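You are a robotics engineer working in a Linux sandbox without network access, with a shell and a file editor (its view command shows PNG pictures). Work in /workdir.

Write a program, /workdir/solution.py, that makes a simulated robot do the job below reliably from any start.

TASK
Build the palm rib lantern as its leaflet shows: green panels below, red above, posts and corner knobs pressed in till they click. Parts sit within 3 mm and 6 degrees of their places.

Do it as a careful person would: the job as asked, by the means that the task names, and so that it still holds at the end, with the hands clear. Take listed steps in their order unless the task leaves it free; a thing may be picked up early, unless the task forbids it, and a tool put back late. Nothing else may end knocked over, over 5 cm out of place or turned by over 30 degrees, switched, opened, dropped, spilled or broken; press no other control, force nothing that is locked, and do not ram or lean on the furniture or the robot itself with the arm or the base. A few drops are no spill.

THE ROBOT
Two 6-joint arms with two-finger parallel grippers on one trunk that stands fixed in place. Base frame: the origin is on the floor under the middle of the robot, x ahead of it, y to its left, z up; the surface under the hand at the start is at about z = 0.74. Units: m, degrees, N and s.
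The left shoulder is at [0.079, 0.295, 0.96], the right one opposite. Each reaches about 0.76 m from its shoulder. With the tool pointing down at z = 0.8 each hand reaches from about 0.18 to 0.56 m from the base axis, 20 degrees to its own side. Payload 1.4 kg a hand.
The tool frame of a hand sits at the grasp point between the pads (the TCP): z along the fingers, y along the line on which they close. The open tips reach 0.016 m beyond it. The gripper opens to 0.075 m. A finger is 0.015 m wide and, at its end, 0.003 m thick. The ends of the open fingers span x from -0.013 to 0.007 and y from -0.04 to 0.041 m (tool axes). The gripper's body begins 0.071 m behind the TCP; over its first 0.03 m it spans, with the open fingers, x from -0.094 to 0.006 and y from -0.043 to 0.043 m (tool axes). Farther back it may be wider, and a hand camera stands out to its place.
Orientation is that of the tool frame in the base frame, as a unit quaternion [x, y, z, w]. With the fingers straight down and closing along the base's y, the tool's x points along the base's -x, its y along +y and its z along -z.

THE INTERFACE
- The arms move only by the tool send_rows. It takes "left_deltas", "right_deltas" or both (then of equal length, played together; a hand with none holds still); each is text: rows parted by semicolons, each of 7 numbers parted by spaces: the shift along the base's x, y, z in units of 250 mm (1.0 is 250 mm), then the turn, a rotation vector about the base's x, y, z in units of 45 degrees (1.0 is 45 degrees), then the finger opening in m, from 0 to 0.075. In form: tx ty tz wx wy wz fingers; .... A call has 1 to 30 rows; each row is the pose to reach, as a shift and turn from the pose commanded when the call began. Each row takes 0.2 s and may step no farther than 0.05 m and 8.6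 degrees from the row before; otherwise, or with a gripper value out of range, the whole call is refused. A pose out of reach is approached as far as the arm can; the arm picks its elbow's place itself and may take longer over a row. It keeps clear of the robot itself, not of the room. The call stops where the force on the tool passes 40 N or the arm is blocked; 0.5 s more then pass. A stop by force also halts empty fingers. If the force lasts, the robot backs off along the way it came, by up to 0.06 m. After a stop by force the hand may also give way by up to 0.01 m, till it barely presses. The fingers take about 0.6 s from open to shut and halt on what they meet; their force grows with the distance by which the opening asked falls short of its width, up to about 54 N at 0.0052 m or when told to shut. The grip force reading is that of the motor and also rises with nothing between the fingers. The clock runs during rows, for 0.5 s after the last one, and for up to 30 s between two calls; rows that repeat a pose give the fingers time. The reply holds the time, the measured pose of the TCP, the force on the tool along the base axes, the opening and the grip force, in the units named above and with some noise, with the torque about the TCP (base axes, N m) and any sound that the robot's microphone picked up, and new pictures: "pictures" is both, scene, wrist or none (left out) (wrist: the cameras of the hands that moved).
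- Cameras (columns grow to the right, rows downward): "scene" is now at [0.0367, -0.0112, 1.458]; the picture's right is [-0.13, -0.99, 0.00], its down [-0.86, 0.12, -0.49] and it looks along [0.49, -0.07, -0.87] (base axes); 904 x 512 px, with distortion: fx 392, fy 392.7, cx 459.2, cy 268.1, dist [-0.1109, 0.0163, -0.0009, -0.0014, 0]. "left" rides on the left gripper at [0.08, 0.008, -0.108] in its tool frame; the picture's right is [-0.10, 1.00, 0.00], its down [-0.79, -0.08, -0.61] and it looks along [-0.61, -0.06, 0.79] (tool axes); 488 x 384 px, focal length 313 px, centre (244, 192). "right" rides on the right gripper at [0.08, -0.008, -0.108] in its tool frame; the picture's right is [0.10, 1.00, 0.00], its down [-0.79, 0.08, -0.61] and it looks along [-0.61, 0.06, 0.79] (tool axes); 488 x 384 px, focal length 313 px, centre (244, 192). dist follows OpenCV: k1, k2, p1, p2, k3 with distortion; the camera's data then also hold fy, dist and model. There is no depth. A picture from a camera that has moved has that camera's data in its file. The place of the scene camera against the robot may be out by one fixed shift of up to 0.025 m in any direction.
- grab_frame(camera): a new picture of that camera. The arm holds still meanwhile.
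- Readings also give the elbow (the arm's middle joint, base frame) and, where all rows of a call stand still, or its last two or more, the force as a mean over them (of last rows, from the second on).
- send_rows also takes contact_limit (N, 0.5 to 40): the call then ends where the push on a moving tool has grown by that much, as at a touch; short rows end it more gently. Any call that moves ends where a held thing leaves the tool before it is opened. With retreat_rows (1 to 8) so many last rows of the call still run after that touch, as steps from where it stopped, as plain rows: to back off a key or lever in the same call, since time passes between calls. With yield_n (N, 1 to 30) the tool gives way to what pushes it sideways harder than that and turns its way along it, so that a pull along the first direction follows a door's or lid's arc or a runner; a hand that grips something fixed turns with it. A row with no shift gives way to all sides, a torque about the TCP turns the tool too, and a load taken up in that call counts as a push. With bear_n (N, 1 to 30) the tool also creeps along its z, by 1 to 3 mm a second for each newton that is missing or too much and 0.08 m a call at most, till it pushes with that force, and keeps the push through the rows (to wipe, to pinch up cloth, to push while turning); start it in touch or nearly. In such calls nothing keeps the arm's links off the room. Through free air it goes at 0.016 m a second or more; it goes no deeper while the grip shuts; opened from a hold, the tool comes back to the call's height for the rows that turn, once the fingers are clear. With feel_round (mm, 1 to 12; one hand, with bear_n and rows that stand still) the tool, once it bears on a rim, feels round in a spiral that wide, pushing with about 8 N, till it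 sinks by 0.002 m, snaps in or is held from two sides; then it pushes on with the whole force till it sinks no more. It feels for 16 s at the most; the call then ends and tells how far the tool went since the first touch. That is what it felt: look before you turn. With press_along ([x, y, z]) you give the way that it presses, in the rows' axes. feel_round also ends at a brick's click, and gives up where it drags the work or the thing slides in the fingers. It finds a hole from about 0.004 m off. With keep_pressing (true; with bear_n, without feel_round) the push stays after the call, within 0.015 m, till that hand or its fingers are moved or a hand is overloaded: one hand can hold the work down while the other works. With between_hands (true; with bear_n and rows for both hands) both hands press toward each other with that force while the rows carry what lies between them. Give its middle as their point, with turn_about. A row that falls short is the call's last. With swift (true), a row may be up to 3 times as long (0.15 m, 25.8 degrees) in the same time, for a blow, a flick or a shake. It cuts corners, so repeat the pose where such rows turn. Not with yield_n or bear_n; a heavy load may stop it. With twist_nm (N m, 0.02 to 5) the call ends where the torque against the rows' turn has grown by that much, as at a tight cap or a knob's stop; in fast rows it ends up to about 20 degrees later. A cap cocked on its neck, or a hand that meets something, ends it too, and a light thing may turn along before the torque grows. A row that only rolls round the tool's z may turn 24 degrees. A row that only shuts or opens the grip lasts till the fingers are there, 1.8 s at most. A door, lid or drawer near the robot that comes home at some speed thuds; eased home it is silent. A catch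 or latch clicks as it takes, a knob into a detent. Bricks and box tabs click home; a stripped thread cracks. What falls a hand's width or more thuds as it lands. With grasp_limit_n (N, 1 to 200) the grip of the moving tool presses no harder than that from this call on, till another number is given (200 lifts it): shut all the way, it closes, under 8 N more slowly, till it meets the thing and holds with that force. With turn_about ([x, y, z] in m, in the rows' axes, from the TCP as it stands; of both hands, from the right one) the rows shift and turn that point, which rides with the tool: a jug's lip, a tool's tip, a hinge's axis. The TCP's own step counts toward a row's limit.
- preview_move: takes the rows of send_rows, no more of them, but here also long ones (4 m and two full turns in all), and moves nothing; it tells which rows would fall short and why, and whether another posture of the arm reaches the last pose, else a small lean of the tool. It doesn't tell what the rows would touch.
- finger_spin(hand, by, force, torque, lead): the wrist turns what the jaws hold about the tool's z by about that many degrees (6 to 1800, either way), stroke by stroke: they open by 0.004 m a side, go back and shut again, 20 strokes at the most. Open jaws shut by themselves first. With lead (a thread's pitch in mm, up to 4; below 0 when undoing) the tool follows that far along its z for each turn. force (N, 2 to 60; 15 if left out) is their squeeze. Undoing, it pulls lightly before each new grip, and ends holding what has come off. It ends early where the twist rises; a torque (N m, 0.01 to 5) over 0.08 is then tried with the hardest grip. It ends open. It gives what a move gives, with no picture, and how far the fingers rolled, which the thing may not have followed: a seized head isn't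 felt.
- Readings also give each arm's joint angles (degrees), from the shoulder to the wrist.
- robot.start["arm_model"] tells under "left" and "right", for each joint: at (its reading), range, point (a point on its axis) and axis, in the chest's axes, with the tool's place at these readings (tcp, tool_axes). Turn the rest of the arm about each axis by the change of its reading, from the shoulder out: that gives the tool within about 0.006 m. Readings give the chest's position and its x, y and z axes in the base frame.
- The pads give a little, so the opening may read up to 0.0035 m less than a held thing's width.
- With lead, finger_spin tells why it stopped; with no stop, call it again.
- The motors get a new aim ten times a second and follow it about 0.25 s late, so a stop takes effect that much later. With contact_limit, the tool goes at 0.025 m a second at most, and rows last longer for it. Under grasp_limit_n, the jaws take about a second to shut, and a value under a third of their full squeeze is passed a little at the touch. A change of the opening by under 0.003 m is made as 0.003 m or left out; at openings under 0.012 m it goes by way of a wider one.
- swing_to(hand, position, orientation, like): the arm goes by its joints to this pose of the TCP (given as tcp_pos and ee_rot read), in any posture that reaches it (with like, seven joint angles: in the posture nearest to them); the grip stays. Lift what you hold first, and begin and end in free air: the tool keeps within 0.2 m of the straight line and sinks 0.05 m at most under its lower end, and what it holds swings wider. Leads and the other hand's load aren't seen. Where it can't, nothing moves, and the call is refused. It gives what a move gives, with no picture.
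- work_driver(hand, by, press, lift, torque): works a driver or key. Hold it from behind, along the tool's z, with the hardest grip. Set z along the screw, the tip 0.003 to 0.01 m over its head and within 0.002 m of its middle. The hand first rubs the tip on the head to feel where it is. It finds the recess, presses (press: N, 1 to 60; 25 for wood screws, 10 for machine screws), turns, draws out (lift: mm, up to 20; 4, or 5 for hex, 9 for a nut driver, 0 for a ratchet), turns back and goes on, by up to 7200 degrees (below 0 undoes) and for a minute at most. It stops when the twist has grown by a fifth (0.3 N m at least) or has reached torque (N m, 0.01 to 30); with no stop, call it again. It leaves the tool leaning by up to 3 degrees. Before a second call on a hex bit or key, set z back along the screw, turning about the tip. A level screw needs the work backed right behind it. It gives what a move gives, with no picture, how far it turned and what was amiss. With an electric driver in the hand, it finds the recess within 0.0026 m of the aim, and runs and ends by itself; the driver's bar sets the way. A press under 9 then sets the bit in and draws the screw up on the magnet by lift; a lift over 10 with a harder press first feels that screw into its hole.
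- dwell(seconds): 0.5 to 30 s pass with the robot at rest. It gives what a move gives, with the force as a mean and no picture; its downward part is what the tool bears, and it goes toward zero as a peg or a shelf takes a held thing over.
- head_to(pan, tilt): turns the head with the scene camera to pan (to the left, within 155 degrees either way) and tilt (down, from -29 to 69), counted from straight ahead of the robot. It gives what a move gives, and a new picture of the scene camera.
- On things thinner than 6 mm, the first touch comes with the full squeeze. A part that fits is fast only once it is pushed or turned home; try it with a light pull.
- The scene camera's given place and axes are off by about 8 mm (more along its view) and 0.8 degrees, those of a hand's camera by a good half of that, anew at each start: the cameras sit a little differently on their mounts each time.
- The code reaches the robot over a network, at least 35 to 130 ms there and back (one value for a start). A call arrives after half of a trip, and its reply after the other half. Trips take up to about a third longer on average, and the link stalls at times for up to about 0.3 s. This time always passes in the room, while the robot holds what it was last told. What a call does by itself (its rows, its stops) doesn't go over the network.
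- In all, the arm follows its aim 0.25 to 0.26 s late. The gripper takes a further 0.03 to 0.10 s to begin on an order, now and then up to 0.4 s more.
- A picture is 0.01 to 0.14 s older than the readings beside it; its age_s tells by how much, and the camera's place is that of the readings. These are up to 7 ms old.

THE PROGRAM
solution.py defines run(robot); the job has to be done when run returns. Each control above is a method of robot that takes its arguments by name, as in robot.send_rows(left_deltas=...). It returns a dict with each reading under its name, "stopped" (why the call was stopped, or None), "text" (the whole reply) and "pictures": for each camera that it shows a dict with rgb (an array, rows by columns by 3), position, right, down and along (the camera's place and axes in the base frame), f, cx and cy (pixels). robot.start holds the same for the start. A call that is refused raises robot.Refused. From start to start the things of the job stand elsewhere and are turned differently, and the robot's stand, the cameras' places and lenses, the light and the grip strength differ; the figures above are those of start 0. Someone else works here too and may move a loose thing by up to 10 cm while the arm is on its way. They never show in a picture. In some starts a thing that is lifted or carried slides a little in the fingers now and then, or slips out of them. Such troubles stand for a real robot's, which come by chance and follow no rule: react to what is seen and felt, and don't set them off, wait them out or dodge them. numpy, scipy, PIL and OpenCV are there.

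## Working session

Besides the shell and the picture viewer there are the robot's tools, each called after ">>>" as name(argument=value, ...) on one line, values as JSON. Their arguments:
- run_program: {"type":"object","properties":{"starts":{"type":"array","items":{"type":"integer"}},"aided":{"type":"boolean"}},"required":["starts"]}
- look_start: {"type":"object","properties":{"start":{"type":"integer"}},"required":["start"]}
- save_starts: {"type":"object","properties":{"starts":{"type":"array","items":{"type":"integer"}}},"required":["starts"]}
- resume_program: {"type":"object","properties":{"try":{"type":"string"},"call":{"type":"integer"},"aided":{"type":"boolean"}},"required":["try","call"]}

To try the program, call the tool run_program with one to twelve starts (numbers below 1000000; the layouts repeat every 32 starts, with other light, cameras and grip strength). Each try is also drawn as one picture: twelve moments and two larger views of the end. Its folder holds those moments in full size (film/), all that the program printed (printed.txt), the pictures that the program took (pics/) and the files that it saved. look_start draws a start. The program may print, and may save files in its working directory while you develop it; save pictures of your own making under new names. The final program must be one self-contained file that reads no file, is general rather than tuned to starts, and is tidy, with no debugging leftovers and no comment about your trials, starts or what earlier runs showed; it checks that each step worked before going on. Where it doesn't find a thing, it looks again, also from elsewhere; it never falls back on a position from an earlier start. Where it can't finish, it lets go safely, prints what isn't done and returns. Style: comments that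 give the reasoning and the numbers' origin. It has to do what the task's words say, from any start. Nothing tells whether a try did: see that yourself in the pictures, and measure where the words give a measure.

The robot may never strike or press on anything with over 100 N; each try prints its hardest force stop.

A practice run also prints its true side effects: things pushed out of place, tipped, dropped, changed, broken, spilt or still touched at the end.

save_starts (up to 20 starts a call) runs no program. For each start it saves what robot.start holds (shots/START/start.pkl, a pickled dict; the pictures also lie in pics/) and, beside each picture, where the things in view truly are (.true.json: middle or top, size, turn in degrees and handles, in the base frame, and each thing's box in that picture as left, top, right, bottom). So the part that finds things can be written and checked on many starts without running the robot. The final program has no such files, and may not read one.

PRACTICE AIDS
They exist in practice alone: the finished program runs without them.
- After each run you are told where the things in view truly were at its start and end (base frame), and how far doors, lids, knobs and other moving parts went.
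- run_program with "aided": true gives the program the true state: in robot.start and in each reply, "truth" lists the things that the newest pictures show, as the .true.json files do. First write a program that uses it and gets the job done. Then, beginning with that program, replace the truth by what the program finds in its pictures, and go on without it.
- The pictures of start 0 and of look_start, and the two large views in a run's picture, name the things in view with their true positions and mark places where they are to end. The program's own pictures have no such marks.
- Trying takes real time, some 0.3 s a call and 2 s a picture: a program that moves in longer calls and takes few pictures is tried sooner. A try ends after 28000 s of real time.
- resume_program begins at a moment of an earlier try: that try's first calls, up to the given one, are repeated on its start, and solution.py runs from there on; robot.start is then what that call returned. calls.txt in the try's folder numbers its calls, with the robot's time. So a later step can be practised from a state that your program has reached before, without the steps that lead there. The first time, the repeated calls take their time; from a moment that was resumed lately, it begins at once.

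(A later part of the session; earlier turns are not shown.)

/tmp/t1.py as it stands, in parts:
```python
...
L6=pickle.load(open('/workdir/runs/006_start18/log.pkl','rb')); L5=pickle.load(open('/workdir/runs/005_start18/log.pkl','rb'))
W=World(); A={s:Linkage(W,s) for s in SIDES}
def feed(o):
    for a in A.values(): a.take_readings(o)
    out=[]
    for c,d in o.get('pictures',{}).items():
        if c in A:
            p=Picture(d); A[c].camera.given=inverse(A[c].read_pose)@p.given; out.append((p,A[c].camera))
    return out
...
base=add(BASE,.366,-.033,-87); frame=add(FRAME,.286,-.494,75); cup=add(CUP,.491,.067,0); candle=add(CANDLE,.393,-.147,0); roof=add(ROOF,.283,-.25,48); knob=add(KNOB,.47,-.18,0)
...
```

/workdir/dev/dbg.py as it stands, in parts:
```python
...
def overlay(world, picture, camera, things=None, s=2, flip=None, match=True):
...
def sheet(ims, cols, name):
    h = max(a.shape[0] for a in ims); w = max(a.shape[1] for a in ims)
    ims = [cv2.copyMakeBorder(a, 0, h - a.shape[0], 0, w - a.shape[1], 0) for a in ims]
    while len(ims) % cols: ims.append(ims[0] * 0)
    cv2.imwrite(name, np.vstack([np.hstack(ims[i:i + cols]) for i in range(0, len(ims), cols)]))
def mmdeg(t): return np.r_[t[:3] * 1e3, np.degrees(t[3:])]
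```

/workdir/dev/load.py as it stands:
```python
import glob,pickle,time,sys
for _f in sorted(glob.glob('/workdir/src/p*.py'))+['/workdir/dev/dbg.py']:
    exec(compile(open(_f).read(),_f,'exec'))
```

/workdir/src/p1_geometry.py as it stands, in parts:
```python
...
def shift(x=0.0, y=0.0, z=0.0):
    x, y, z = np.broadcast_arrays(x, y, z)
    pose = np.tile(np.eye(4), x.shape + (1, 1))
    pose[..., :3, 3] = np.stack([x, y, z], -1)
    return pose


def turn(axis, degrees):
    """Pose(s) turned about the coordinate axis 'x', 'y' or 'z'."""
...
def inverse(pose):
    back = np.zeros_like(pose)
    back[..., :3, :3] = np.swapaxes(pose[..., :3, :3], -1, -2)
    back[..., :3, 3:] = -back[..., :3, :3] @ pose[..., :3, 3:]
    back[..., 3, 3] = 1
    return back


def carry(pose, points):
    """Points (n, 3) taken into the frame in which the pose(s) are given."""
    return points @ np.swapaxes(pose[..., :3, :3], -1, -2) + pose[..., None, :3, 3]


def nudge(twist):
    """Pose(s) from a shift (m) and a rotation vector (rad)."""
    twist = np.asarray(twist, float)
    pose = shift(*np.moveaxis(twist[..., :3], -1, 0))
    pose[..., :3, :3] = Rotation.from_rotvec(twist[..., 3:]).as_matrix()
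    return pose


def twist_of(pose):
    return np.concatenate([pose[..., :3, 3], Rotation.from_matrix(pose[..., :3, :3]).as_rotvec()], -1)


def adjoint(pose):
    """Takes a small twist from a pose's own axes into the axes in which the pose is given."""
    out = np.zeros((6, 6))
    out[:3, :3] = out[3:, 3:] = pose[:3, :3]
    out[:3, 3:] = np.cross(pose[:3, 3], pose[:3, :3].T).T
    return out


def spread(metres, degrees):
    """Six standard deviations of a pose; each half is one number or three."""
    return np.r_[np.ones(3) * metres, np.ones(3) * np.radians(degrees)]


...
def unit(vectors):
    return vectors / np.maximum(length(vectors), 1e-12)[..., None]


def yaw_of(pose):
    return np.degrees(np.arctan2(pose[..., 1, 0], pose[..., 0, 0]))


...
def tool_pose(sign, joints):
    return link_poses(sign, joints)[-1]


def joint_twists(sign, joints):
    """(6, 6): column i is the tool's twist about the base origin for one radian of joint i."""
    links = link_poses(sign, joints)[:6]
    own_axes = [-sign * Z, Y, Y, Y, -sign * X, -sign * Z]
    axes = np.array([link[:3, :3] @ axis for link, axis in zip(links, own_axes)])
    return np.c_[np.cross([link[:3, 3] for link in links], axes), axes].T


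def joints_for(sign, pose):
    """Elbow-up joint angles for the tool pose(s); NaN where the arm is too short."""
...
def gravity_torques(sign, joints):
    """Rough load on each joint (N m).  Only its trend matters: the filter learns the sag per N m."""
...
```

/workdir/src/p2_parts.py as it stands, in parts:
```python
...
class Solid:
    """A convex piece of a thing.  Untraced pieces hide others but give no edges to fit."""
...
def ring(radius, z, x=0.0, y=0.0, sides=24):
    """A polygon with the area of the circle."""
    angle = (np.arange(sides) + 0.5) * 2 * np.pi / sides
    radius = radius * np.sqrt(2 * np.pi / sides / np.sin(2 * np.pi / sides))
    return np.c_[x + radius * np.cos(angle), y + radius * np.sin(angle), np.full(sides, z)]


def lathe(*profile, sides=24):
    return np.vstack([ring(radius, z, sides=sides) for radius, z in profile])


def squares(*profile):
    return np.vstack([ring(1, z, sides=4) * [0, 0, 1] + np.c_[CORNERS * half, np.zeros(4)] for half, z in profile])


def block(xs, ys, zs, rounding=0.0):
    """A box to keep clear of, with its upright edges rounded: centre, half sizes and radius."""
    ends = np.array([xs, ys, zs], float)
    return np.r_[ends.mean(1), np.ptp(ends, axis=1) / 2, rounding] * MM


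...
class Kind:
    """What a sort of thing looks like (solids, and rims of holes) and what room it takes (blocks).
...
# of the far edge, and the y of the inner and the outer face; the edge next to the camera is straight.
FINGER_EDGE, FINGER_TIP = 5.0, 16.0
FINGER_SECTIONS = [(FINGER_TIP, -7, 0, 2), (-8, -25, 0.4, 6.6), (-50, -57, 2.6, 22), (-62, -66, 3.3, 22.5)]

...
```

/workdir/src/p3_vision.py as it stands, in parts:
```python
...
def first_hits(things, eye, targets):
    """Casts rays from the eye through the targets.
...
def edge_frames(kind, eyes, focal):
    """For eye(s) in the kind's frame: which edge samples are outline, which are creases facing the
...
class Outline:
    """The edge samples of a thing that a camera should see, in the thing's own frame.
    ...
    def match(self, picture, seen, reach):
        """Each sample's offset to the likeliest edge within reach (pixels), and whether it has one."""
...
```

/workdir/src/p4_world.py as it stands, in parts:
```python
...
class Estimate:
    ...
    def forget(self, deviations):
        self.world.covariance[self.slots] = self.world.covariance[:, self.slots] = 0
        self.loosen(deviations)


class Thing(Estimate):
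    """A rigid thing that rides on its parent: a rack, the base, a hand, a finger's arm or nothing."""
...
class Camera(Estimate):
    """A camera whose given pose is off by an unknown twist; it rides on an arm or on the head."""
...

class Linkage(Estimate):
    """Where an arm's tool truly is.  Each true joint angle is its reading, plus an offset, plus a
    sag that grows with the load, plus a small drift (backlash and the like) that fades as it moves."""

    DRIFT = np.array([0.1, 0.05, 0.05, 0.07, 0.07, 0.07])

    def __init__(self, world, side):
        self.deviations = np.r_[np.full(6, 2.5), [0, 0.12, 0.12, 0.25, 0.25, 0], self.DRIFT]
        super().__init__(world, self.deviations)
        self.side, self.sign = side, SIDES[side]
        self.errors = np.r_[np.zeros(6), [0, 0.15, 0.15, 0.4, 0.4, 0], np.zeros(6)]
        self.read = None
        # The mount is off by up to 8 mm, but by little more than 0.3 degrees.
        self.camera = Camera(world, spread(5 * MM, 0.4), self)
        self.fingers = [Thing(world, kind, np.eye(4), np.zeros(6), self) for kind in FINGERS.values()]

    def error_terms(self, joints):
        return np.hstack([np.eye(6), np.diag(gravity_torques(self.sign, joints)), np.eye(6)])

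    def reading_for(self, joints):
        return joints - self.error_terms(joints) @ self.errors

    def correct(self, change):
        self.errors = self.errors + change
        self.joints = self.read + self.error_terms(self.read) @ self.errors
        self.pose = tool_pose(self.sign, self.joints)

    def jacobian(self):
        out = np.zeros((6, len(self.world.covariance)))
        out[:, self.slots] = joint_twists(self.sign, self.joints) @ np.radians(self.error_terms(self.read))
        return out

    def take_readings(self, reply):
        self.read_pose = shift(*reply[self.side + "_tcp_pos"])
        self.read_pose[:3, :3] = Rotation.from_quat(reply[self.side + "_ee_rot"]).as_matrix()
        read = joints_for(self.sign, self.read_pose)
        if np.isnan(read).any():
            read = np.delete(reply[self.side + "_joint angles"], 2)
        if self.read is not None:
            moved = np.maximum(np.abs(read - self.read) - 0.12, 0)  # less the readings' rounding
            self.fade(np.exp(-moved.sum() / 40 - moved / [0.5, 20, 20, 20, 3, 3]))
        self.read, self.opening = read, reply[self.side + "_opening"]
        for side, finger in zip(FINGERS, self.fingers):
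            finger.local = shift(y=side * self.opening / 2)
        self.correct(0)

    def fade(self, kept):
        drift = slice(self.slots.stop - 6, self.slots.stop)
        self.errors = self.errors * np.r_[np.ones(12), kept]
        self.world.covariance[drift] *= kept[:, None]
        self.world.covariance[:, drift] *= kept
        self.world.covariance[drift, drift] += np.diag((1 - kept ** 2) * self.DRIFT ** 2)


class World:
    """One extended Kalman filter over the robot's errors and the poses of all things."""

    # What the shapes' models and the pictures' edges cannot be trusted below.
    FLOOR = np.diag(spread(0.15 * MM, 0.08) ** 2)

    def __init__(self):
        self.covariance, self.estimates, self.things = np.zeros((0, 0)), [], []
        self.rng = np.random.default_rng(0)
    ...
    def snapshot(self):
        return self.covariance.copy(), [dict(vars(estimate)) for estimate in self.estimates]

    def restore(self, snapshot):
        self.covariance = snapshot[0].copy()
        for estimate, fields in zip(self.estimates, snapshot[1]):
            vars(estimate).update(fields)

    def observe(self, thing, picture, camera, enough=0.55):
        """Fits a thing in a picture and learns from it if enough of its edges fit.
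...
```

```bash
cd /workdir/src; python3 - <<'E'
s=open('p2_parts.py').read()
s=s.replace('''FINGER_EDGE, FINGER_TIP = 5.0, 16.0
FINGER_SECTIONS = [(FINGER_TIP, -7, 0, 2), (-8, -25, 0.4, 6.6), (-50, -57, 2.6, 22), (-62, -66, 3.3, 22.5)]''','''FINGER_EDGE = 6.0
FINGER_SECTIONS = [(13.8, -6.3, 0, 2.8), (-12.8, -29.2, 0.75, 7.5), (-49.4, -62.4, 3.4, 22.8), (-61, -75, 4, 23.5)]''')
open('p2_parts.py','w').write(s)
s=open('p4_world.py').read()
s=s.replace('''        # The mount is off by up to 8 mm, but by little more than 0.3 degrees.
        self.camera = Camera(world, spread(5 * MM, 0.4), self)''','''        self.camera = Camera(world, spread([3.2 * MM, 3.2 * MM, 6.5 * MM], 0.27), self)''')
open('p4_world.py','w').write(s)
E
cat > /tmp/t2.py <<'E'
__name__='x'; exec(open('/tmp/t1.py').read())
for p,c in feed(st): print([W.observe(f,p,c) for f in c.arm.fingers])
for th in (base,frame): th.forget(spread([.3*MM,.3*MM,.02*MM],[.01,.01,.3]))
for rep in range(2):
  if rep:
    for a in A.values(): a.forget(a.deviations)
  for i,l in enumerate(L6[:60]):
    for p,c in feed(l[4]):
        b=inverse(c.pose)@(frame if i<19 else base).pose
        r=[W.observe(th,p,c) for th in (base,frame)]
        d=mmdeg(twist_of(inverse(b)@inverse(c.pose)@(frame if i<19 else base).pose))
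        if rep and i%3==0: print(i,c.arm.side,[None if a is None else round(float(a),2) for a in r],d)
for a in A.values(): print(a.errors,mmdeg(twist_of(a.camera.error)))
print(base.pose[:3,3]*1e3,yaw_of(base.pose),frame.pose[:3,3]*1e3,yaw_of(frame.pose))
pickle.dump(([(a.errors,a.camera.error,a.camera.given) for a in A.values()],W.covariance,base.local,frame.local),open('/tmp/cal18.pkl','wb'))
E
python3 /tmp/t2.py
cat > /tmp/t3.py <<'E'
__name__='x'; exec(open('/tmp/t1.py').read())
cal,W.covariance,base.local,frame.local=pickle.load(open('/tmp/cal18.pkl','rb'))
for a,c in zip(A.values(),cal): a.errors,a.camera.error,a.camera.given=c
views=[]
for i,l in enumerate(L5+L6[:66]):
    for p,c in feed(l[4]):
        if i<len(L5) or 1:
            r={th.kind.name+str(j):W.observe(th,p,c) for j,th in enumerate([base,frame]+posts+[cup,candle,knob,roof]*('all' in sys.argv)+[pr,ra]*('all' in sys.argv)+panels*('all' in sys.argv))}
            if i<len(L5) and 'v' in sys.argv: print(i,{k:round(float(v),2) for k,v in r.items() if v is not None})
        views.append((i,p,c,c.pose.copy(),W.snapshot()))
def show(i,crop=None,s=4,things=None):
    _,p,c,pose,snap=[v for v in views if v[0]==i][0]; W.restore(snap); im=overlay(W,p,c,s=s,things=things)
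    return im if crop is None else im[crop[1]*s:crop[3]*s,crop[0]*s:crop[2]*s]
def plane(i,uv,axis,val,thing=None):
    _,p,c,pose,snap=[v for v in views if v[0]==i][0]; W.restore(snap)
    M=pose if thing is None else inverse(thing.pose)@pose
    u=np.array([487,383])-np.array(uv,float); d=M[:3,:3]@np.r_[(u-p.centre)/p.focal,1]
    return (M[:3,3]+d*(val*MM-M[axis,3])/d[axis])*1e3
E
cat > /tmp/t4.py <<'E'
exec(open('/tmp/t3.py').read())
print([v[0] for v in views[:26]])
for t in posts: print(t.pose[:3,3]*1e3)
I=[v[0] for v in views]
sheet([show(I[7],(60,200,300,384)),show(I[10],(90,80,330,264)),show(I[10],(90,200,410,384),3),show(I[15],(30,150,350,384),3)],2,'/tmp/a.png')
E
python3 /tmp/t4.py v
```

```text
[np.float64(0.9512407894614116), np.float64(0.9057170323635604)]
[np.float64(0.9738510289737677), np.float64(1.0)]
6 right [0.85, 1.0] [ 0.38  0.9  -0.35  0.07 -0.36 -0.28]
9 right [0.82, 1.0] [-0.05  0.41 -0.3   0.07 -0.16 -0.15]
12 right [0.74, 1.0] [-0.92 -0.15 -0.12 -0.06  0.15 -0.03]
15 right [None, 0.97] [ 0.08 -0.31 -0.06 -0.   -0.02 -0.07]
21 right [0.97, None] [ 1.14  2.83  0.42  0.15  0.13 -0.39]
24 right [1.0, None] [ 0.52  1.63  0.71  0.13  0.08 -0.16]
27 right [1.0, None] [-0.24  0.91 -0.05  0.06  0.07 -0.06]
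30 right [0.92, None] [ 0.29 -0.67 -0.21 -0.1  -0.06  0.08]
33 right [0.89, None] [-0.45  0.87  0.21  0.1   0.06  0.01]
36 right [0.73, None] [ 0.25  0.97  0.27  0.06  0.06 -0.11]
42 left [0.99, 1.0] [-0.82  1.97 -0.52  0.15  0.04  0.17]
45 left [0.99, None] [ 0.14 -1.87 -0.84 -0.14  0.1  -0.21]
48 left [1.0, 0.99] [ 1.75 -0.38  0.97  0.   -0.24 -0.04]
51 left [1.0, None] [ 0.5  -1.54 -0.36 -0.11  0.02 -0.16]
54 left [1.0, None] [ 3.66 -0.95  1.86  0.21 -0.41 -0.3 ]
57 left [1.0, None] [ 0.68 -0.32  0.41  0.02 -0.06 -0.09]
[ 0.23  0.59 -1.99  0.08  1.58 -1.96  0.    0.01  0.26  0.45 -0.14  0.   -0.    0.   -0.   -0.01  0.    0.  ] [ 0.33 -4.44 -8.03 -0.01 -0.21 -0.14]
[-0.78 -1.45  1.21 -2.7  -2.36 -0.64  0.    0.11  0.03  0.64  0.54  0.   -0.    0.    0.    0.    0.    0.  ] [-3.07  1.18  3.32  0.19  0.21  0.22]
[369.25 -31.98 739.99] -86.68770010833921 [ 287.9  -491.75  740.01] 75.03589412021829
4 {'base0': 0.87}
5 {'base0': 0.98}
6 {'base0': 0.99}
7 {'base0': 1.0}
9 {'base0': 1.0, 'post2': 0.91, 'post3': 0.93, 'post4': 0.85, 'post5': 0.84}
10 {'base0': 0.97, 'post2': 0.92, 'post3': 0.94, 'post4': 0.8, 'post5': 0.81}
11 {'top frame1': 1.0, 'post2': 0.92, 'post3': 0.83, 'post4': 0.76, 'post5': 0.87}
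12 {'post2': 0.15, 'post3': 0.61, 'post4': 0.92, 'post5': 0.9}
14 {'post2': 0.83, 'post3': 0.83, 'post4': 0.91, 'post5': 0.92}
15 {'post2': 0.91, 'post3': 0.82, 'post4': 0.94, 'post5': 0.83}
16 {'post2': 0.97, 'post3': 0.75, 'post4': 0.93, 'post5': 0.93}
18 {'top frame1': 0.92, 'post4': 0.97, 'post5': 0.72}
19 {'top frame1': 1.0}
20 {'top frame1': 1.0}
21 {'base0': 0.9}
22 {'base0': 0.98}
26 {'base0': 0.99}
27 {'base0': 0.99}
28 {'base0': 0.99}
29 {'base0': 0.94}
30 {'base0': 0.9}
31 {'base0': 0.97}
[4, 5, 6, 7, 9, 10, 11, 12, 14, 15, 16, 18, 19, 20, 21, 22, 26, 27, 28, 29, 30, 31, 36, 37, 38, 39]
[ 453.33 -232.95  748.32]
[ 453.29 -282.83  748.55]
[ 453.29 -333.    748.47]
[ 453.23 -382.99  748.32]
```

View /tmp/a.png

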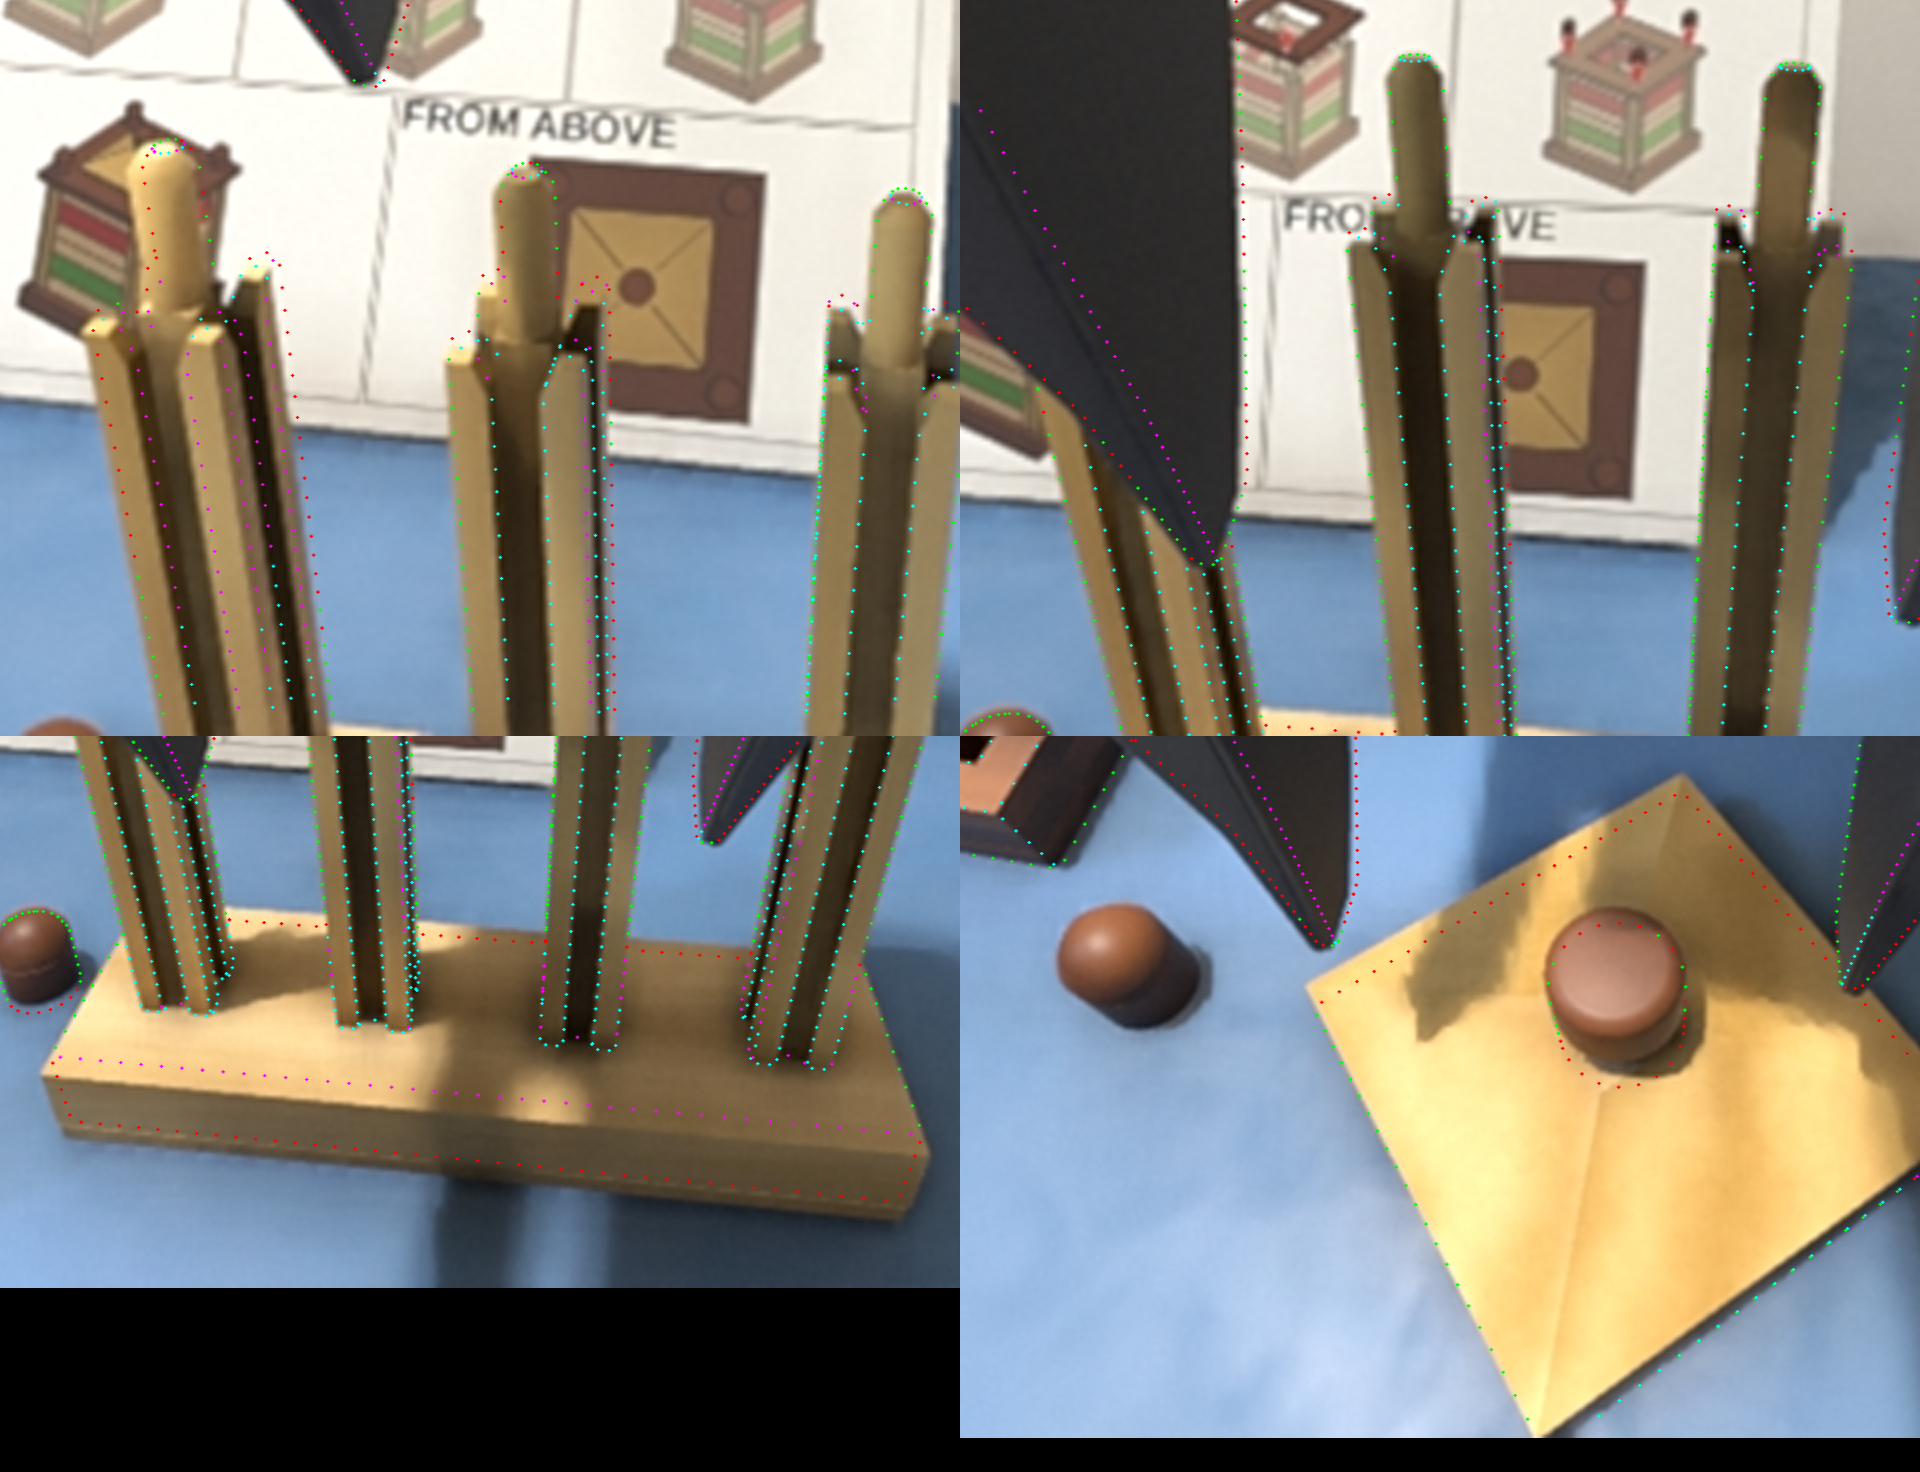

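```bash
cd /workdir; cat > /tmp/b1.py <<'E'
exec(open('/tmp/t3.py').read())
LL=L5+L6[:66]; D=[]
for i,p,c,pose,snap in views:
    W.restore(snap); a=c.arm; ms=[]
    for k,th in enumerate((base,frame)):
        ol=Outline(th,W.things,p,pose)
        if ol.pixels.sum()<250: continue
        seen=inverse(pose)@th.pose; cov=np.diag(spread(5*MM,1.5)**2)
        t,I,b,sh=ol.fit(p,seen,cov,np.zeros(6)); t,I,b,sh=ol.fit(p,seen,cov,t)
        if sh>.7: ms.append((k,seen@nudge(t),I,sh))
    prev=[l for l in LL[:i] if l[0]==a.side and (l in L5)==(i<len(L5))] if 0 else None
    j=i-1; qp=np.delete(LL[j][4][a.side+'_joint angles'],2)
    qc=joints_for(a.sign,np.block([[LL[i][2],np.array(LL[i][1])[:,None]],[np.zeros((1,3)),1]]))
    if ms: D.append(dict(i=i,side=a.side,q=a.read,given=inverse(a.read_pose)@p.given,dq=a.read-qp,lag=qc-a.read,ms=ms))
pickle.dump(D,open('/tmp/b1.pkl','wb')); print(len(D))
E
python3 /tmp/b1.py
cat > /tmp/b2.py <<'E'
exec(open('/workdir/dev/load.py').read())
from scipy.optimize import least_squares
D=pickle.load(open('/tmp/b1.pkl','rb'))
OBJ=[shift(.366,-.033,TABLE)@turn('z',-87),shift(.286,-.494,TABLE)@turn('z',75)]
F=np.diag(spread(.15*MM,.05)**2)
for side in SIDES:
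    sg=SIDES[side]; S=[d for d in D if d['side']==side and abs(d['dq']).max()>.5]
    for d in S:
        d['g']=gravity_torques(sg,d['q']); d['W']=[]
        for k,M,I,sh in d['ms']:
            A=np.linalg.solve(np.eye(6)+I@F,I); w,v=np.linalg.eigh((A+A.T)/2); d['W'].append((v*np.sqrt(np.maximum(w,0))).T)
    terms={'sag':lambda d:d['g'],'dir':lambda d:np.sign(d['dq']),'gsign':lambda d:np.tanh(d['g']/.03),'scale':lambda d:np.radians(d['q']-[0,20,100,50,90,0]),'lag':lambda d:d['lag'],'sin':lambda d:np.sin(np.radians(2*d['q'])),'cos':lambda d:np.cos(np.radians(2*d['q']))}
    def res(x,use,raw=False):
        r=[]
        for d in S:
            q=d['q']+x[:6]; n=18; Bs=np.eye(4)
            for u in use:
                if u=='stand': Bs=shift(.06,.3*sg,.9)@nudge(x[n:n+6]*spread(3*MM,.5))@shift(-.06,-.3*sg,-.9)
                else: q=q+x[n:n+6]*terms[u](d)
                n+=6
            C=Bs@tool_pose(sg,q)@d['given']@nudge(x[6:12]*spread([3*MM,3*MM,6*MM],.25))
            for (k,M,I,sh),Wt in zip(d['ms'],d['W']):
                o=x[12+3*k:15+3*k]; e=twist_of(inverse(M)@inverse(C)@shift(o[0]*.3*MM,o[1]*.3*MM)@OBJ[k]@turn('z',o[2]*.3)); r.append(mmdeg(e) if raw else Wt@e)
        return np.array(r)
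    for use in ([],['sag'],['sag','dir'],['sag','dir','gsign'],['sag','dir','scale'],['sag','dir','stand'],['sag','dir','lag'],['sag','lag'],['sag','dir','sin','cos']):
        pr=np.r_[[2.5]*6,[1]*(12+6*len(use))]
        o=least_squares(lambda x:np.r_[res(x,use).ravel(),x/pr],np.zeros(len(pr)),loss='soft_l1',f_scale=2)
        e=res(o.x,use,True); print(side,use,'cost %.0f'%o.cost,e.size,'med',np.median(abs(e),0)*1.48)
        if len(use)>1: print('     ',*o.x.reshape(-1,6))
E
python3 /tmp/b2.py
```

```text
68
left [] cost 467 162 med [1.19 0.93 0.89 0.62 0.24 0.16]
left ['sag'] cost 375 162 med [1.28 0.77 0.49 0.3  0.33 0.19]
left ['sag', 'dir'] cost 201 162 med [0.66 0.43 0.67 0.37 0.3  0.13]
      [ 0.03 -0.17 -0.41 -0.44  1.09 -1.99] [-0.23 -1.22 -1.65 -0.21  0.    0.18] [-0.26  9.32  1.4  -0.59 -0.85  0.91] [-0.    0.04  0.18  0.14  0.18 -0.54] [-0.14 -0.05 -0.02  0.02 -0.01 -0.04]
left ['sag', 'dir', 'gsign'] cost 168 162 med [0.26 0.39 0.74 0.34 0.24 0.1 ]
      [ 0.08 -0.19 -0.44 -0.3   1.14 -2.01] [-0.23 -1.34 -1.54 -0.09 -0.09  0.05] [-0.1   8.43  1.22 -0.66 -0.82  0.96] [ 0.    0.04  0.18 -0.01 -0.34 -0.01] [-0.13 -0.04 -0.04 -0.03 -0.02 -0.05] [-0.   -0.03 -0.07  0.12  0.09 -0.3 ]
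left ['sag', 'dir', 'scale'] cost 192 162 med [0.57 0.43 0.67 0.38 0.26 0.1 ]
      [ 0.14 -0.48 -0.89 -0.18  1.04 -1.96] [-0.29 -1.28 -1.6  -0.16  0.19  0.32] [ 0.07  7.08  1.46 -0.69 -1.02  0.88] [-0.    0.09  0.22 -0.04  0.97 -0.26] [-0.14 -0.05 -0.02  0.03 -0.02 -0.07] [-0.1  -0.23  0.16 -0.08  0.32  0.1 ]
left ['sag', 'dir', 'stand'] cost 62 162 med [0.42 0.4  0.37 0.08 0.11 0.06]
      [ 0.05  0.28  0.32 -0.35  0.91 -1.88] [ 0.19 -1.48 -1.58 -0.33 -0.75 -0.48] [ 0.29  0.04  1.45 -0.3   0.06  0.82] [0.   0.04 0.03 0.34 0.94 0.26] [-0.14 -0.03  0.    0.03  0.   -0.02] [ 0.04 -1.19 -0.15  0.27 -1.84 -0.  ]
left ['sag', 'dir', 'lag'] cost 199 162 med [0.72 0.35 0.75 0.34 0.31 0.12]
      [ 0.04 -0.17 -0.34 -0.45  1.08 -2.  ] [-0.23 -1.23 -1.64 -0.2   0.04  0.22] [-0.2   8.99  1.34 -0.59 -0.93  0.89] [ 0.    0.03  0.17  0.14  0.08 -0.52] [-0.15 -0.05 -0.02  0.03 -0.   -0.02] [-0.02  0.01  0.03  0.02 -0.09 -0.07]
left ['sag', 'lag'] cost 289 162 med [1.02 0.78 0.57 0.27 0.25 0.17]
      [ 0.07 -0.28 -0.66 -0.25  1.15 -2.12] [-0.19 -1.42 -1.46 -0.18 -0.28 -0.06] [ 0.41  8.41  0.95 -0.79 -1.18  0.65] [ 0.    0.04  0.2   0.22  0.52 -0.94] [-0.54 -0.08 -0.04 -0.02 -0.06 -0.31]
left ['sag', 'dir', 'sin', 'cos'] cost 167 162 med [0.66 0.37 0.63 0.34 0.23 0.11]
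      [-0.13 -2.01  1.12 -0.83  0.72 -1.91] [-0.25 -1.22 -1.65  0.01  0.03  0.22] [ 0.82  7.55  1.47 -1.28 -0.44  0.82] [-0.    0.28 -0.12  0.51 -0.12 -0.27] [-0.15 -0.04 -0.01  0.02  0.01 -0.06] [ 0.18 -0.8   0.15  0.4   0.15  0.03] [ 0.11  0.7   0.17 -0.09 -0.4  -0.14]
right [] cost 700 246 med [0.75 0.87 1.08 0.47 0.28 0.24]
right ['sag'] cost 470 246 med [0.53 0.51 0.59 0.29 0.32 0.25]
right ['sag', 'dir'] cost 355 246 med [0.44 0.52 0.57 0.37 0.36 0.13]
      [-1.23 -0.94  0.46 -2.17 -2.36 -0.69] [-0.75 -0.05  0.83  0.56  0.54  0.79] [24.47  0.22 -0.52  5.2   0.89 -1.  ] [-0.    0.08  0.02  0.68  0.81  0.35] [-0.1   0.    0.01 -0.04 -0.01  0.01]
right ['sag', 'dir', 'gsign'] cost 345 246 med [0.46 0.51 0.61 0.38 0.35 0.11]
      [-1.23 -0.78  0.45 -2.19 -2.36 -0.69] [-0.76 -0.02  0.82  0.61  0.55  0.82] [24.82  0.2  -0.58  5.16  0.96 -1.06] [-0.    0.07  0.01  0.55  0.5  -0.  ] [-0.11  0.01  0.01 -0.04 -0.01  0.01] [-0.   -0.12  0.07  0.04  0.06  0.13]
right ['sag', 'dir', 'scale'] cost 333 246 med [0.41 0.5  0.61 0.33 0.32 0.12]
      [-1.22 -2.3   1.25 -2.41 -2.33 -0.58] [-0.75  0.04  0.74  0.65  0.57  0.82] [25.14  0.6  -0.87  4.99  0.45 -1.19] [ 0.    0.26 -0.13  0.92  2.    0.55] [-0.1   0.    0.   -0.04 -0.01 -0.02] [ 0.01 -1.14  0.24  0.47  0.7   0.06]
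right ['sag', 'dir', 'stand'] cost 194 246 med [0.38 0.48 0.63 0.18 0.2  0.08]
      [-0.53 -0.23  0.51 -2.29 -2.37 -0.58] [-0.92  0.21  0.98  1.56  0.89  0.96] [ 0.52  0.87  1.75 -0.37 -0.75  0.88] [ 0.    0.05 -0.02  0.74  1.1  -0.07] [-0.11 -0.    0.01 -0.03 -0.02 -0.02] [-1.96 -1.08 -0.12 -0.18 -1.47 -0.04]
right ['sag', 'dir', 'lag'] cost 349 246 med [0.47 0.47 0.63 0.34 0.34 0.13]
      [-1.23 -0.9   0.27 -2.17 -2.36 -0.73] [-0.74 -0.05  0.82  0.54  0.53  0.78] [24.6   0.35 -0.43  5.65  0.61 -0.91] [-0.    0.07  0.05  0.63  0.85  0.36] [-0.09  0.03  0.02 -0.03 -0.02  0.03] [-0.02 -0.08 -0.02 -0.04  0.08 -0.1 ]
right ['sag', 'lag'] cost 409 246 med [0.53 0.48 0.5  0.32 0.32 0.14]
      [-1.21 -0.89  0.48 -2.25 -2.33 -0.75] [-0.75 -0.07  0.79  0.4   0.61  0.91] [24.22  0.19 -0.33  5.28  0.83 -0.8 ] [-0.    0.07  0.02  0.73  0.82  0.44] [-0.28 -0.03  0.   -0.03  0.09 -0.17]
right ['sag', 'dir', 'sin', 'cos'] cost 305 246 med [0.5  0.32 0.52 0.33 0.33 0.11]
      [-1.24 -1.31  0.71 -2.7  -2.43 -0.67] [-0.75  0.13  0.7   0.48  0.64  0.91] [24.41  0.59 -0.52  4.33  0.42 -1.2 ] [-0.    0.09  0.02  0.77  0.34  0.64] [-0.1  -0.    0.01 -0.02 -0.   -0.01] [ 0.03  0.25 -0.1   0.18  0.09 -0.02] [ 0.04  0.19  0.11 -0.31 -0.11 -0.01]
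```

```bash
cd /workdir/src; python3 - <<'E'
s=open('p4_world.py').read()
i=s.index('class Linkage'); j=s.index('class World')
s=s[:i]+'''class Linkage(Estimate):
    """Where an arm's tool truly is.

    Each true joint angle is its reading plus an offset, a sag that grows with the load, backlash
    on the side that it came from, and a small drift that fades as the arm moves on.  The arm's
    stand also leans and sits a little off.  The priors are the spread seen in calibrations.
    """

    SAG, BACKLASH = np.array([0, 0.05, 0.05, 0.5, 0.6, 0]), np.array([0.12, 0.02, 0, 0.01, 0.01, 0.02])
    DRIFT = np.array([0.04, 0.04, 0.04, 0.06, 0.06, 0.06])
    DEVIATIONS = np.r_[np.full(6, 2.5), [0, 0.08, 0.08, 0.3, 0.5, 0], [0.05] + [0.03] * 5, DRIFT,
                       spread(4 * MM, [0.7, 0.7, 0])]

    def __init__(self, world, side):
        super().__init__(world, self.DEVIATIONS)
        self.side, self.sign = side, SIDES[side]
        self.errors = np.r_[np.zeros(6), self.SAG, self.BACKLASH, np.zeros(6)]
        self.shoulder = self.leaning = shift(*SHOULDER * [1, self.sign, 1])
        self.read, self.slack = None, np.zeros(6)
        self.camera = Camera(world, spread([3.2 * MM, 3.2 * MM, 6.5 * MM], 0.27), self)
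        self.fingers = [Thing(world, kind, np.eye(4), np.zeros(6), self) for kind in FINGERS.values()]

    def error_terms(self, joints, slack):
        return np.hstack([np.eye(6), np.diag(gravity_torques(self.sign, joints)), np.diag(slack), np.eye(6)])

    def reading_for(self, joints):
        return joints - self.error_terms(joints, np.zeros(6)) @ self.errors

    def pose_at(self, joints):
        return self.stand @ tool_pose(self.sign, joints)

    def joints_at(self, pose):
        return joints_for(self.sign, inverse(self.stand) @ pose)

    def correct(self, change):
        self.errors = self.errors + change[:24]
        self.leaning = self.leaning @ nudge(change[24:])
        self.stand = self.leaning @ inverse(self.shoulder)
        self.joints = self.read + self.error_terms(self.read, self.slack) @ self.errors
        self.pose = self.pose_at(self.joints)

    def jacobian(self):
        out = np.zeros((6, len(self.world.covariance)))
        by_joint = adjoint(self.stand) @ joint_twists(self.sign, self.joints)
        out[:, self.slots] = np.c_[by_joint @ np.radians(self.error_terms(self.read, self.slack)), adjoint(self.leaning)]
        return out

    def take_readings(self, reply):
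        self.read_pose = shift(*reply[self.side + "_tcp_pos"])
        self.read_pose[:3, :3] = Rotation.from_quat(reply[self.side + "_ee_rot"]).as_matrix()
        read = joints_for(self.sign, self.read_pose)
        if np.isnan(read).any():
            read = np.delete(reply[self.side + "_joint angles"], 2)
        if self.read is not None:
            moved = read - self.read
            self.slack = np.clip(self.slack - moved / self.BACKLASH[0], -1, 1)
            self.fade(np.exp(-np.maximum(np.abs(moved) - 0.12, 0).sum() / 25))  # 0.12: the readings' rounding
        self.read, self.opening = read, reply[self.side + "_opening"]
        for side, finger in zip(FINGERS, self.fingers):
            finger.local = shift(y=side * self.opening / 2)
        self.correct(np.zeros(30))

    def fade(self, kept, deviations=DRIFT):
        """Keeps only this share of what was known of the drift."""
        drift, kept = slice(self.slots.start + 18, self.slots.start + 24), kept * np.ones(6)
        self.errors = self.errors * np.r_[np.ones(18), kept]
        self.world.covariance[drift] *= kept[:, None]
        self.world.covariance[:, drift] *= kept
        self.world.covariance[drift, drift] += np.diag((1 - kept ** 2) * deviations ** 2)


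'''+s[j:]
open('p4_world.py','w').write(s)
E
cd /workdir; sed -i 's/a.forget(a.deviations)/a.forget(a.DEVIATIONS)/; s/(a.errors,a.camera.error,a.camera.given) for/(a.errors,a.camera.error,a.camera.given,a.leaning) for/; s/for rep in range(2)/for rep in range(1)/; s/if rep and i%3==0/if i%2==0/; s/print(a.errors,mm/print(a.errors,mmdeg(twist_of(inverse(a.shoulder)@a.leaning)),mm/' /tmp/t2.py; sed -i 's/a.errors,a.camera.error,a.camera.given=c/a.errors,a.camera.error,a.camera.given,a.leaning=c/' /tmp/t3.py; python3 /tmp/t2.py
python3 - <<'E'
exec(open('/workdir/dev/load.py').read())
k=POST.points[:,2]>.139; print(k.sum(), np.unique((POST.points[k,2]*1e3).round(1),return_counts=True))
eye=np.array([-.15,.03,.2]); o,c,out=edge_frames(POST,eye,313); print(POST.points[k&o]*1e3)
E
```

```text
[np.float64(0.9512407894614114), np.float64(0.9057170323635602)]
[np.float64(0.9738603627024313), np.float64(1.0)]
4 right [0.92, 1.0] [10.79 17.53 -5.6   3.58 -0.57  0.07]
6 right [0.92, 1.0] [ 0.18  1.11 -0.07  0.21 -0.17 -0.16]
8 right [None, 0.91] [-0.22  0.98  0.55  0.24  0.01  0.02]
10 right [None, 0.9] [-2.54 -0.95  0.87 -0.12  0.32 -0.07]
12 right [0.74, 1.0] [-0.35 -0.34  0.2  -0.08  0.06 -0.02]
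14 right [None, 0.99] [-0.58  0.19 -0.02  0.06  0.09  0.  ]
16 right [None, 1.0] [-0.28 -0.33  0.03 -0.03  0.06  0.04]
20 right [0.99, None] [ 0.16  1.68  0.13  0.05 -0.02  0.19]
22 right [0.98, None] [ 0.54 -1.03 -0.26 -0.09 -0.03  0.04]
24 right [1.0, None] [-0.58 -0.48  0.34 -0.03  0.11  0.06]
26 right [0.99, None] [-0.03  0.84  0.    0.08  0.01 -0.02]
28 right [1.0, None] [ 0.28 -0.53  0.37 -0.06  0.01 -0.02]
30 right [0.92, None] [ 0.31 -0.7  -0.32 -0.11 -0.05  0.06]
32 right [0.99, None] [ 0.08 -0.19 -0.14 -0.02 -0.02  0.01]
34 right [1.0, None] [-0.7   0.35  0.3   0.07  0.08  0.03]
36 right [0.73, None] [ 0.12  0.45  0.02  0.06  0.01 -0.01]
42 left [0.99, 1.0] [ 0.16  1.78 -0.6   0.31 -0.01  0.  ]
44 left [1.0, 1.0] [-0.06 -0.21 -1.19 -0.14  0.21 -0.07]
46 left [1.0, None] [-0.54 -0.87  0.15 -0.11  0.07 -0.  ]
48 left [1.0, 0.99] [ 0.32  0.01 -0.02 -0.01 -0.07  0.  ]
50 left [1.0, 1.0] [ 0.01  0.07 -0.02 -0.   -0.   -0.  ]
52 left [0.99, None] [ 0.34  0.48 -0.14  0.04 -0.07  0.01]
54 left [1.0, None] [ 0.85 -0.25  0.48  0.02 -0.14 -0.03]
56 left [1.0, None] [ 0.17  0.05 -0.15  0.01 -0.02  0.01]
58 left [1.0, 1.0] [-0.75 -0.4  -0.13 -0.08  0.07  0.06]
[ 0.13  0.28  0.03 -0.14  0.99 -1.95  0.    0.04  0.04  0.46  0.94  0.    0.14  0.01 -0.   -0.01  0.    0.02  0.   -0.   -0.   -0.   -0.   -0.  ] [-0.84 -3.15 -1.56  0.02 -0.95 -0.  ] [ 0.26 -4.45 -9.13 -0.04 -0.11 -0.23]
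[-0.56 -0.37  0.52 -2.28 -2.37 -0.41  0.    0.06 -0.01  0.64  0.81  0.    0.13  0.03  0.    0.02  0.03  0.03 -0.    0.    0.   -0.    0.    0.  ] [-6.78 -2.97 -1.93 -0.12 -0.76  0.  ] [-3.54  1.78  5.23  0.45  0.36  0.21]
[366.12 -32.98 740.  ] -86.56011227085764 [ 285.92 -493.99  740.  ] 75.18592597307199
96 (array([140. , 143.8, 147.8, 151.6, 155.5, 157.5, 158.8, 160. ]), array([12, 12, 12, 12, 12, 12, 12, 12]))
[[ -0.93  -3.46 155.55]
 [ -0.93  -3.46 151.65]
 [ -0.93  -3.46 147.75]
 [ -0.93  -3.46 143.85]
 [ -0.93  -3.46 139.95]
 [  0.93   3.46 139.95]
 [  0.93   3.46 143.85]
 [  0.93   3.46 147.75]
 [  0.93   3.46 151.65]
 [  0.93   3.46 155.55]
 [  1.71   0.99 160.  ]
 [  1.98  -0.   160.  ]
 [  1.71  -0.99 160.  ]
 [ -0.73  -2.72 158.75]
 [  0.73   2.72 158.75]
 [  0.99   1.71 160.  ]
 [  0.99  -1.71 160.  ]
 [ -0.    -1.98 160.  ]]
```

```bash
cd /workdir; cat > /tmp/t4.py <<'E'
exec(open('/tmp/t3.py').read())
I=[v[0] for v in views]
for t in posts: print(t.pose[:3,3]*1e3)
_,p,c,pose,snap=views[10]; W.restore(snap)
th=posts[1]; ol=Outline(th,W.things,p,pose); print((ol.points[ol.points[:,2]>.139]*1e3).round(1).tolist())
eye=(inverse(th.pose)@pose)[:3,3]; o,cr,out=edge_frames(POST,eye,313); k=o&(POST.points[:,2]>.139)&(POST.points[:,2]<.15)
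print(POST.points[k]*1e3,POST.one_face[k],POST.other_face[k])
print(first_hits(W.things,pose[:3,3],carry(th.pose,POST.points[k]+.3*MM*unit(POST.one_face+POST.other_face)[k])))
E
python3 /tmp/t4.py
```

```text
[ 450.08 -234.71  748.67]
[ 450.16 -284.76  748.88]
[ 450.24 -335.    748.96]
[ 450.25 -385.08  748.66]
[[0.9, -3.5, 155.5], [0.9, -3.5, 151.6], [0.9, -3.5, 147.8], [0.9, -3.5, 143.8], [0.9, -3.5, 140.0], [1.7, 1.0, 160.0], [2.0, -0.0, 160.0], [1.7, -1.0, 160.0], [-1.0, -1.7, 160.0], [-2.0, 0.0, 160.0], [-1.7, -1.0, 160.0], [-1.7, 1.0, 160.0], [-1.0, 1.7, 160.0], [-0.7, 2.7, 158.8], [-0.9, 3.5, 155.5], [-0.9, 3.5, 151.6], [-0.9, 3.5, 147.8], [-0.9, 3.5, 143.8], [-0.9, 3.5, 140.0], [1.0, 1.7, 160.0], [0.0, 2.0, 160.0], [1.0, -1.7, 160.0], [-0.0, -2.0, 160.0], [0.7, -2.7, 158.8]]
[[  0.93  -3.46 147.75]
 [  0.93  -3.46 143.85]
 [  0.93  -3.46 139.95]
 [ -0.93   3.46 147.75]
 [ -0.93   3.46 143.85]
 [ -0.93   3.46 139.95]] [[ 0.   -1.    0.  ]
 [ 0.   -1.    0.  ]
 [ 0.   -1.    0.  ]
 [-0.5   0.87  0.  ]
 [-0.5   0.87  0.  ]
 [-0.5   0.87  0.  ]] [[ 0.5  -0.87  0.  ]
 [ 0.5  -0.87  0.  ]
 [ 0.5  -0.87  0.  ]
 [ 0.    1.    0.  ]
 [ 0.    1.    0.  ]
 [ 0.    1.    0.  ]]
(array([ inf,  inf,  inf,  inf,  inf, 1.04]), array([-1, -1, -1, -1, -1,  2]), array([-1, -1, -1, -1, -1, 12]))
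```

```bash
cd /workdir; cat > /tmp/tune.py <<'E'
def tune(th,make,x,names,vs,others=(),steps=(2,.7,.25),move=(1,1,0)):
    x=np.r_[np.array(x,float),0,0,0]; names=names.split()+['dx','dy','dyaw']; kind0=th.kind
    def score(x):
        k=make(*x[:-3]); tot=0; n=0
        for i,p,c,pose,snap in vs:
            W.restore(snap)
            for t in (th,)+tuple(others):
                t.kind=k
            for t in (th,)+tuple(others):
                t.local=shift(x[-3]*MM,x[-2]*MM)@t.local@turn('z',x[-1]*.5)
                ol=Outline(t,W.things,p,pose)
                if len(ol.points)<3: continue
                off,f=ol.match(p,inverse(pose)@t.pose,tol*2+1); w=ol.pixels*np.where(ol.bold,1,.5)
                tot+=(w*f*np.exp(-(off/tol)**2)).sum(); n+=w.sum()
        return tot/max(n,1)
    for st in steps:
        tol=max(.8,st*1.3); best=score(x)
        for rep in range(2):
            for j in range(len(x)):
                if j>=len(x)-3 and not move[j-len(x)+3]: continue
                for sg in (1,-1):
                    ok=False
                    while True:
                        y=x.copy(); y[j]+=sg*st
                        try: s=score(y)
                        except Exception: break
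                        if s<=best+1e-4: break
                        x,best,ok=y,s,True
                    if ok: break
    print(kind0.name,'%.2f'%best,len(vs),{n:round(float(v),2) for n,v in zip(names,x)},flush=True)
def seeing(th,n=12,least=40):
    out=[]
    for v in views:
        W.restore(v[4]); ol=Outline(th,W.things,v[1],v[3]); out.append((ol.pixels.sum(),len(out)))
    return [views[i] for s,i in sorted(out)[::-1][:n] if s>least]
E
cat > /tmp/t5.py <<'E'
exec(open('/tmp/t3.py').read()); exec(open('/tmp/tune.py').read())
tune(knob,lambda r0,r1,z1,r2,z2,r3,z3,h:Kind('k',[Solid(lathe((r0,0),(r1,z1),(r2,z2),(r3,z3),(1,h),sides=20),BROWN)]),[10,10.5,17,9,21,5.5,24,25],'r0 r1 z1 r2 z2 r3 z3 h',seeing(knob),steps=(.7,.25))
tune(candle,lambda r,h:Kind('k',[Solid(lathe((r,0),(r,h)),LIGHT),CANDLE.solids[1]]),[18,44],'r h',seeing(candle))
tune(cup,lambda r,h,ri:Kind('k',[Solid(lathe((r,h-1),(r,h)),LIGHT),CUP.solids[1]],rims=[ring(ri,h)]),[22.5,22,19],'r h ri',seeing(cup),steps=(1,.5,.25))
tune(roof,lambda a,z0,z1,z2,r,z3,h:Kind('k',[Solid(squares((a,z0),(a,z1),(6,z2)),PALE),Solid(lathe((r,z3),(r,h-2),(r-2,h),sides=20),BROWN)]),[45,4,8,30,10.5,30,50],'a z0 z1 z2 r z3 h',seeing(roof),move=(1,1,1))
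tune(pr,lambda a,b,h:Kind('k',[Solid(box((-a,a),(-b,b),(0,h)),PALE)],spacing=6),[30,100,24],'a b h',seeing(pr,8),move=(0,0,0))
def rack(a,b,h,i,o,t):
    return Kind('k',[Solid(box(*p),PALE) for p in [((-a,a),(-b,b),(0,h))]+[((x+u,x+v),(-b,b),(h,t)) for x in PANEL_ROWS for u,v in ((-o,-i),(i,o))]],spacing=12)
tune(ra,rack,[98,122,6,4,10,22],'a b h i o t',seeing(ra,7),move=(0,0,0))
def post(h,g,f,zf,sh,r,t):
    rib=np.array(box((g,h),(g,h),(TENON,zf))+box((f,h),(f,h),(sh,)))
    return Kind('k',[Solid(rib*[*s,1],PALE) for s in CORNERS]+[Solid(squares((4,TENON),(4,sh)),PALE,traced=False),Solid(lathe((r,sh),(r,157.5),(t,160),sides=12),PALE)],spacing=3)
tune(posts[1],post,[9,3.5,5.5,131,137,3.5,2],'h g f zf sh r t',seeing(posts[1],7),others=(posts[2],),steps=(.5,.2),move=(0,0,0))
E
time python3 /tmp/t5.py
```

```text
knob 0.91 12 {'r0': 10.0, 'r1': 10.25, 'z1': 16.85, 'r2': 8.35, 'z2': 21.0, 'r3': 4.35, 'z3': 24.0, 'h': 25.0, 'dx': -0.7, 'dy': 0.7, 'dyaw': 0.0}
candle 0.83 12 {'r': 18.0, 'h': 42.25, 'dx': 0.45, 'dy': 0.45, 'dyaw': 0.0}
cup 0.87 12 {'r': 22.25, 'h': 21.5, 'ri': 19.25, 'dx': 0.0, 'dy': 0.75, 'dyaw': 0.0}
roof 0.82 12 {'a': 45.25, 'z0': 11.5, 'z1': 11.65, 'z2': 32.6, 'r': 10.5, 'z3': 30.0, 'h': 50.2, 'dx': -0.45, 'dy': -0.25, 'dyaw': -0.7}
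post rack 0.83 8 {'a': 30.0, 'b': 100.25, 'h': 23.75, 'dx': 0.0, 'dy': 0.0, 'dyaw': 0.0}
panel rack 0.66 7 {'a': 100.25, 'b': 124.95, 'h': 4.7, 'i': 4.25, 'o': 12.25, 't': 20.95, 'dx': 0.0, 'dy': 0.0, 'dyaw': 0.0}
post 0.74 7 {'h': 9.0, 'g': 3.5, 'f': 5.7, 'zf': 132.2, 'sh': 137.0, 'r': 3.8, 't': 1.8, 'dx': 0.0, 'dy': 0.0, 'dyaw': 0.0}
real	0m51.519s
user	0m50.361s
sys	0m0.520s
```

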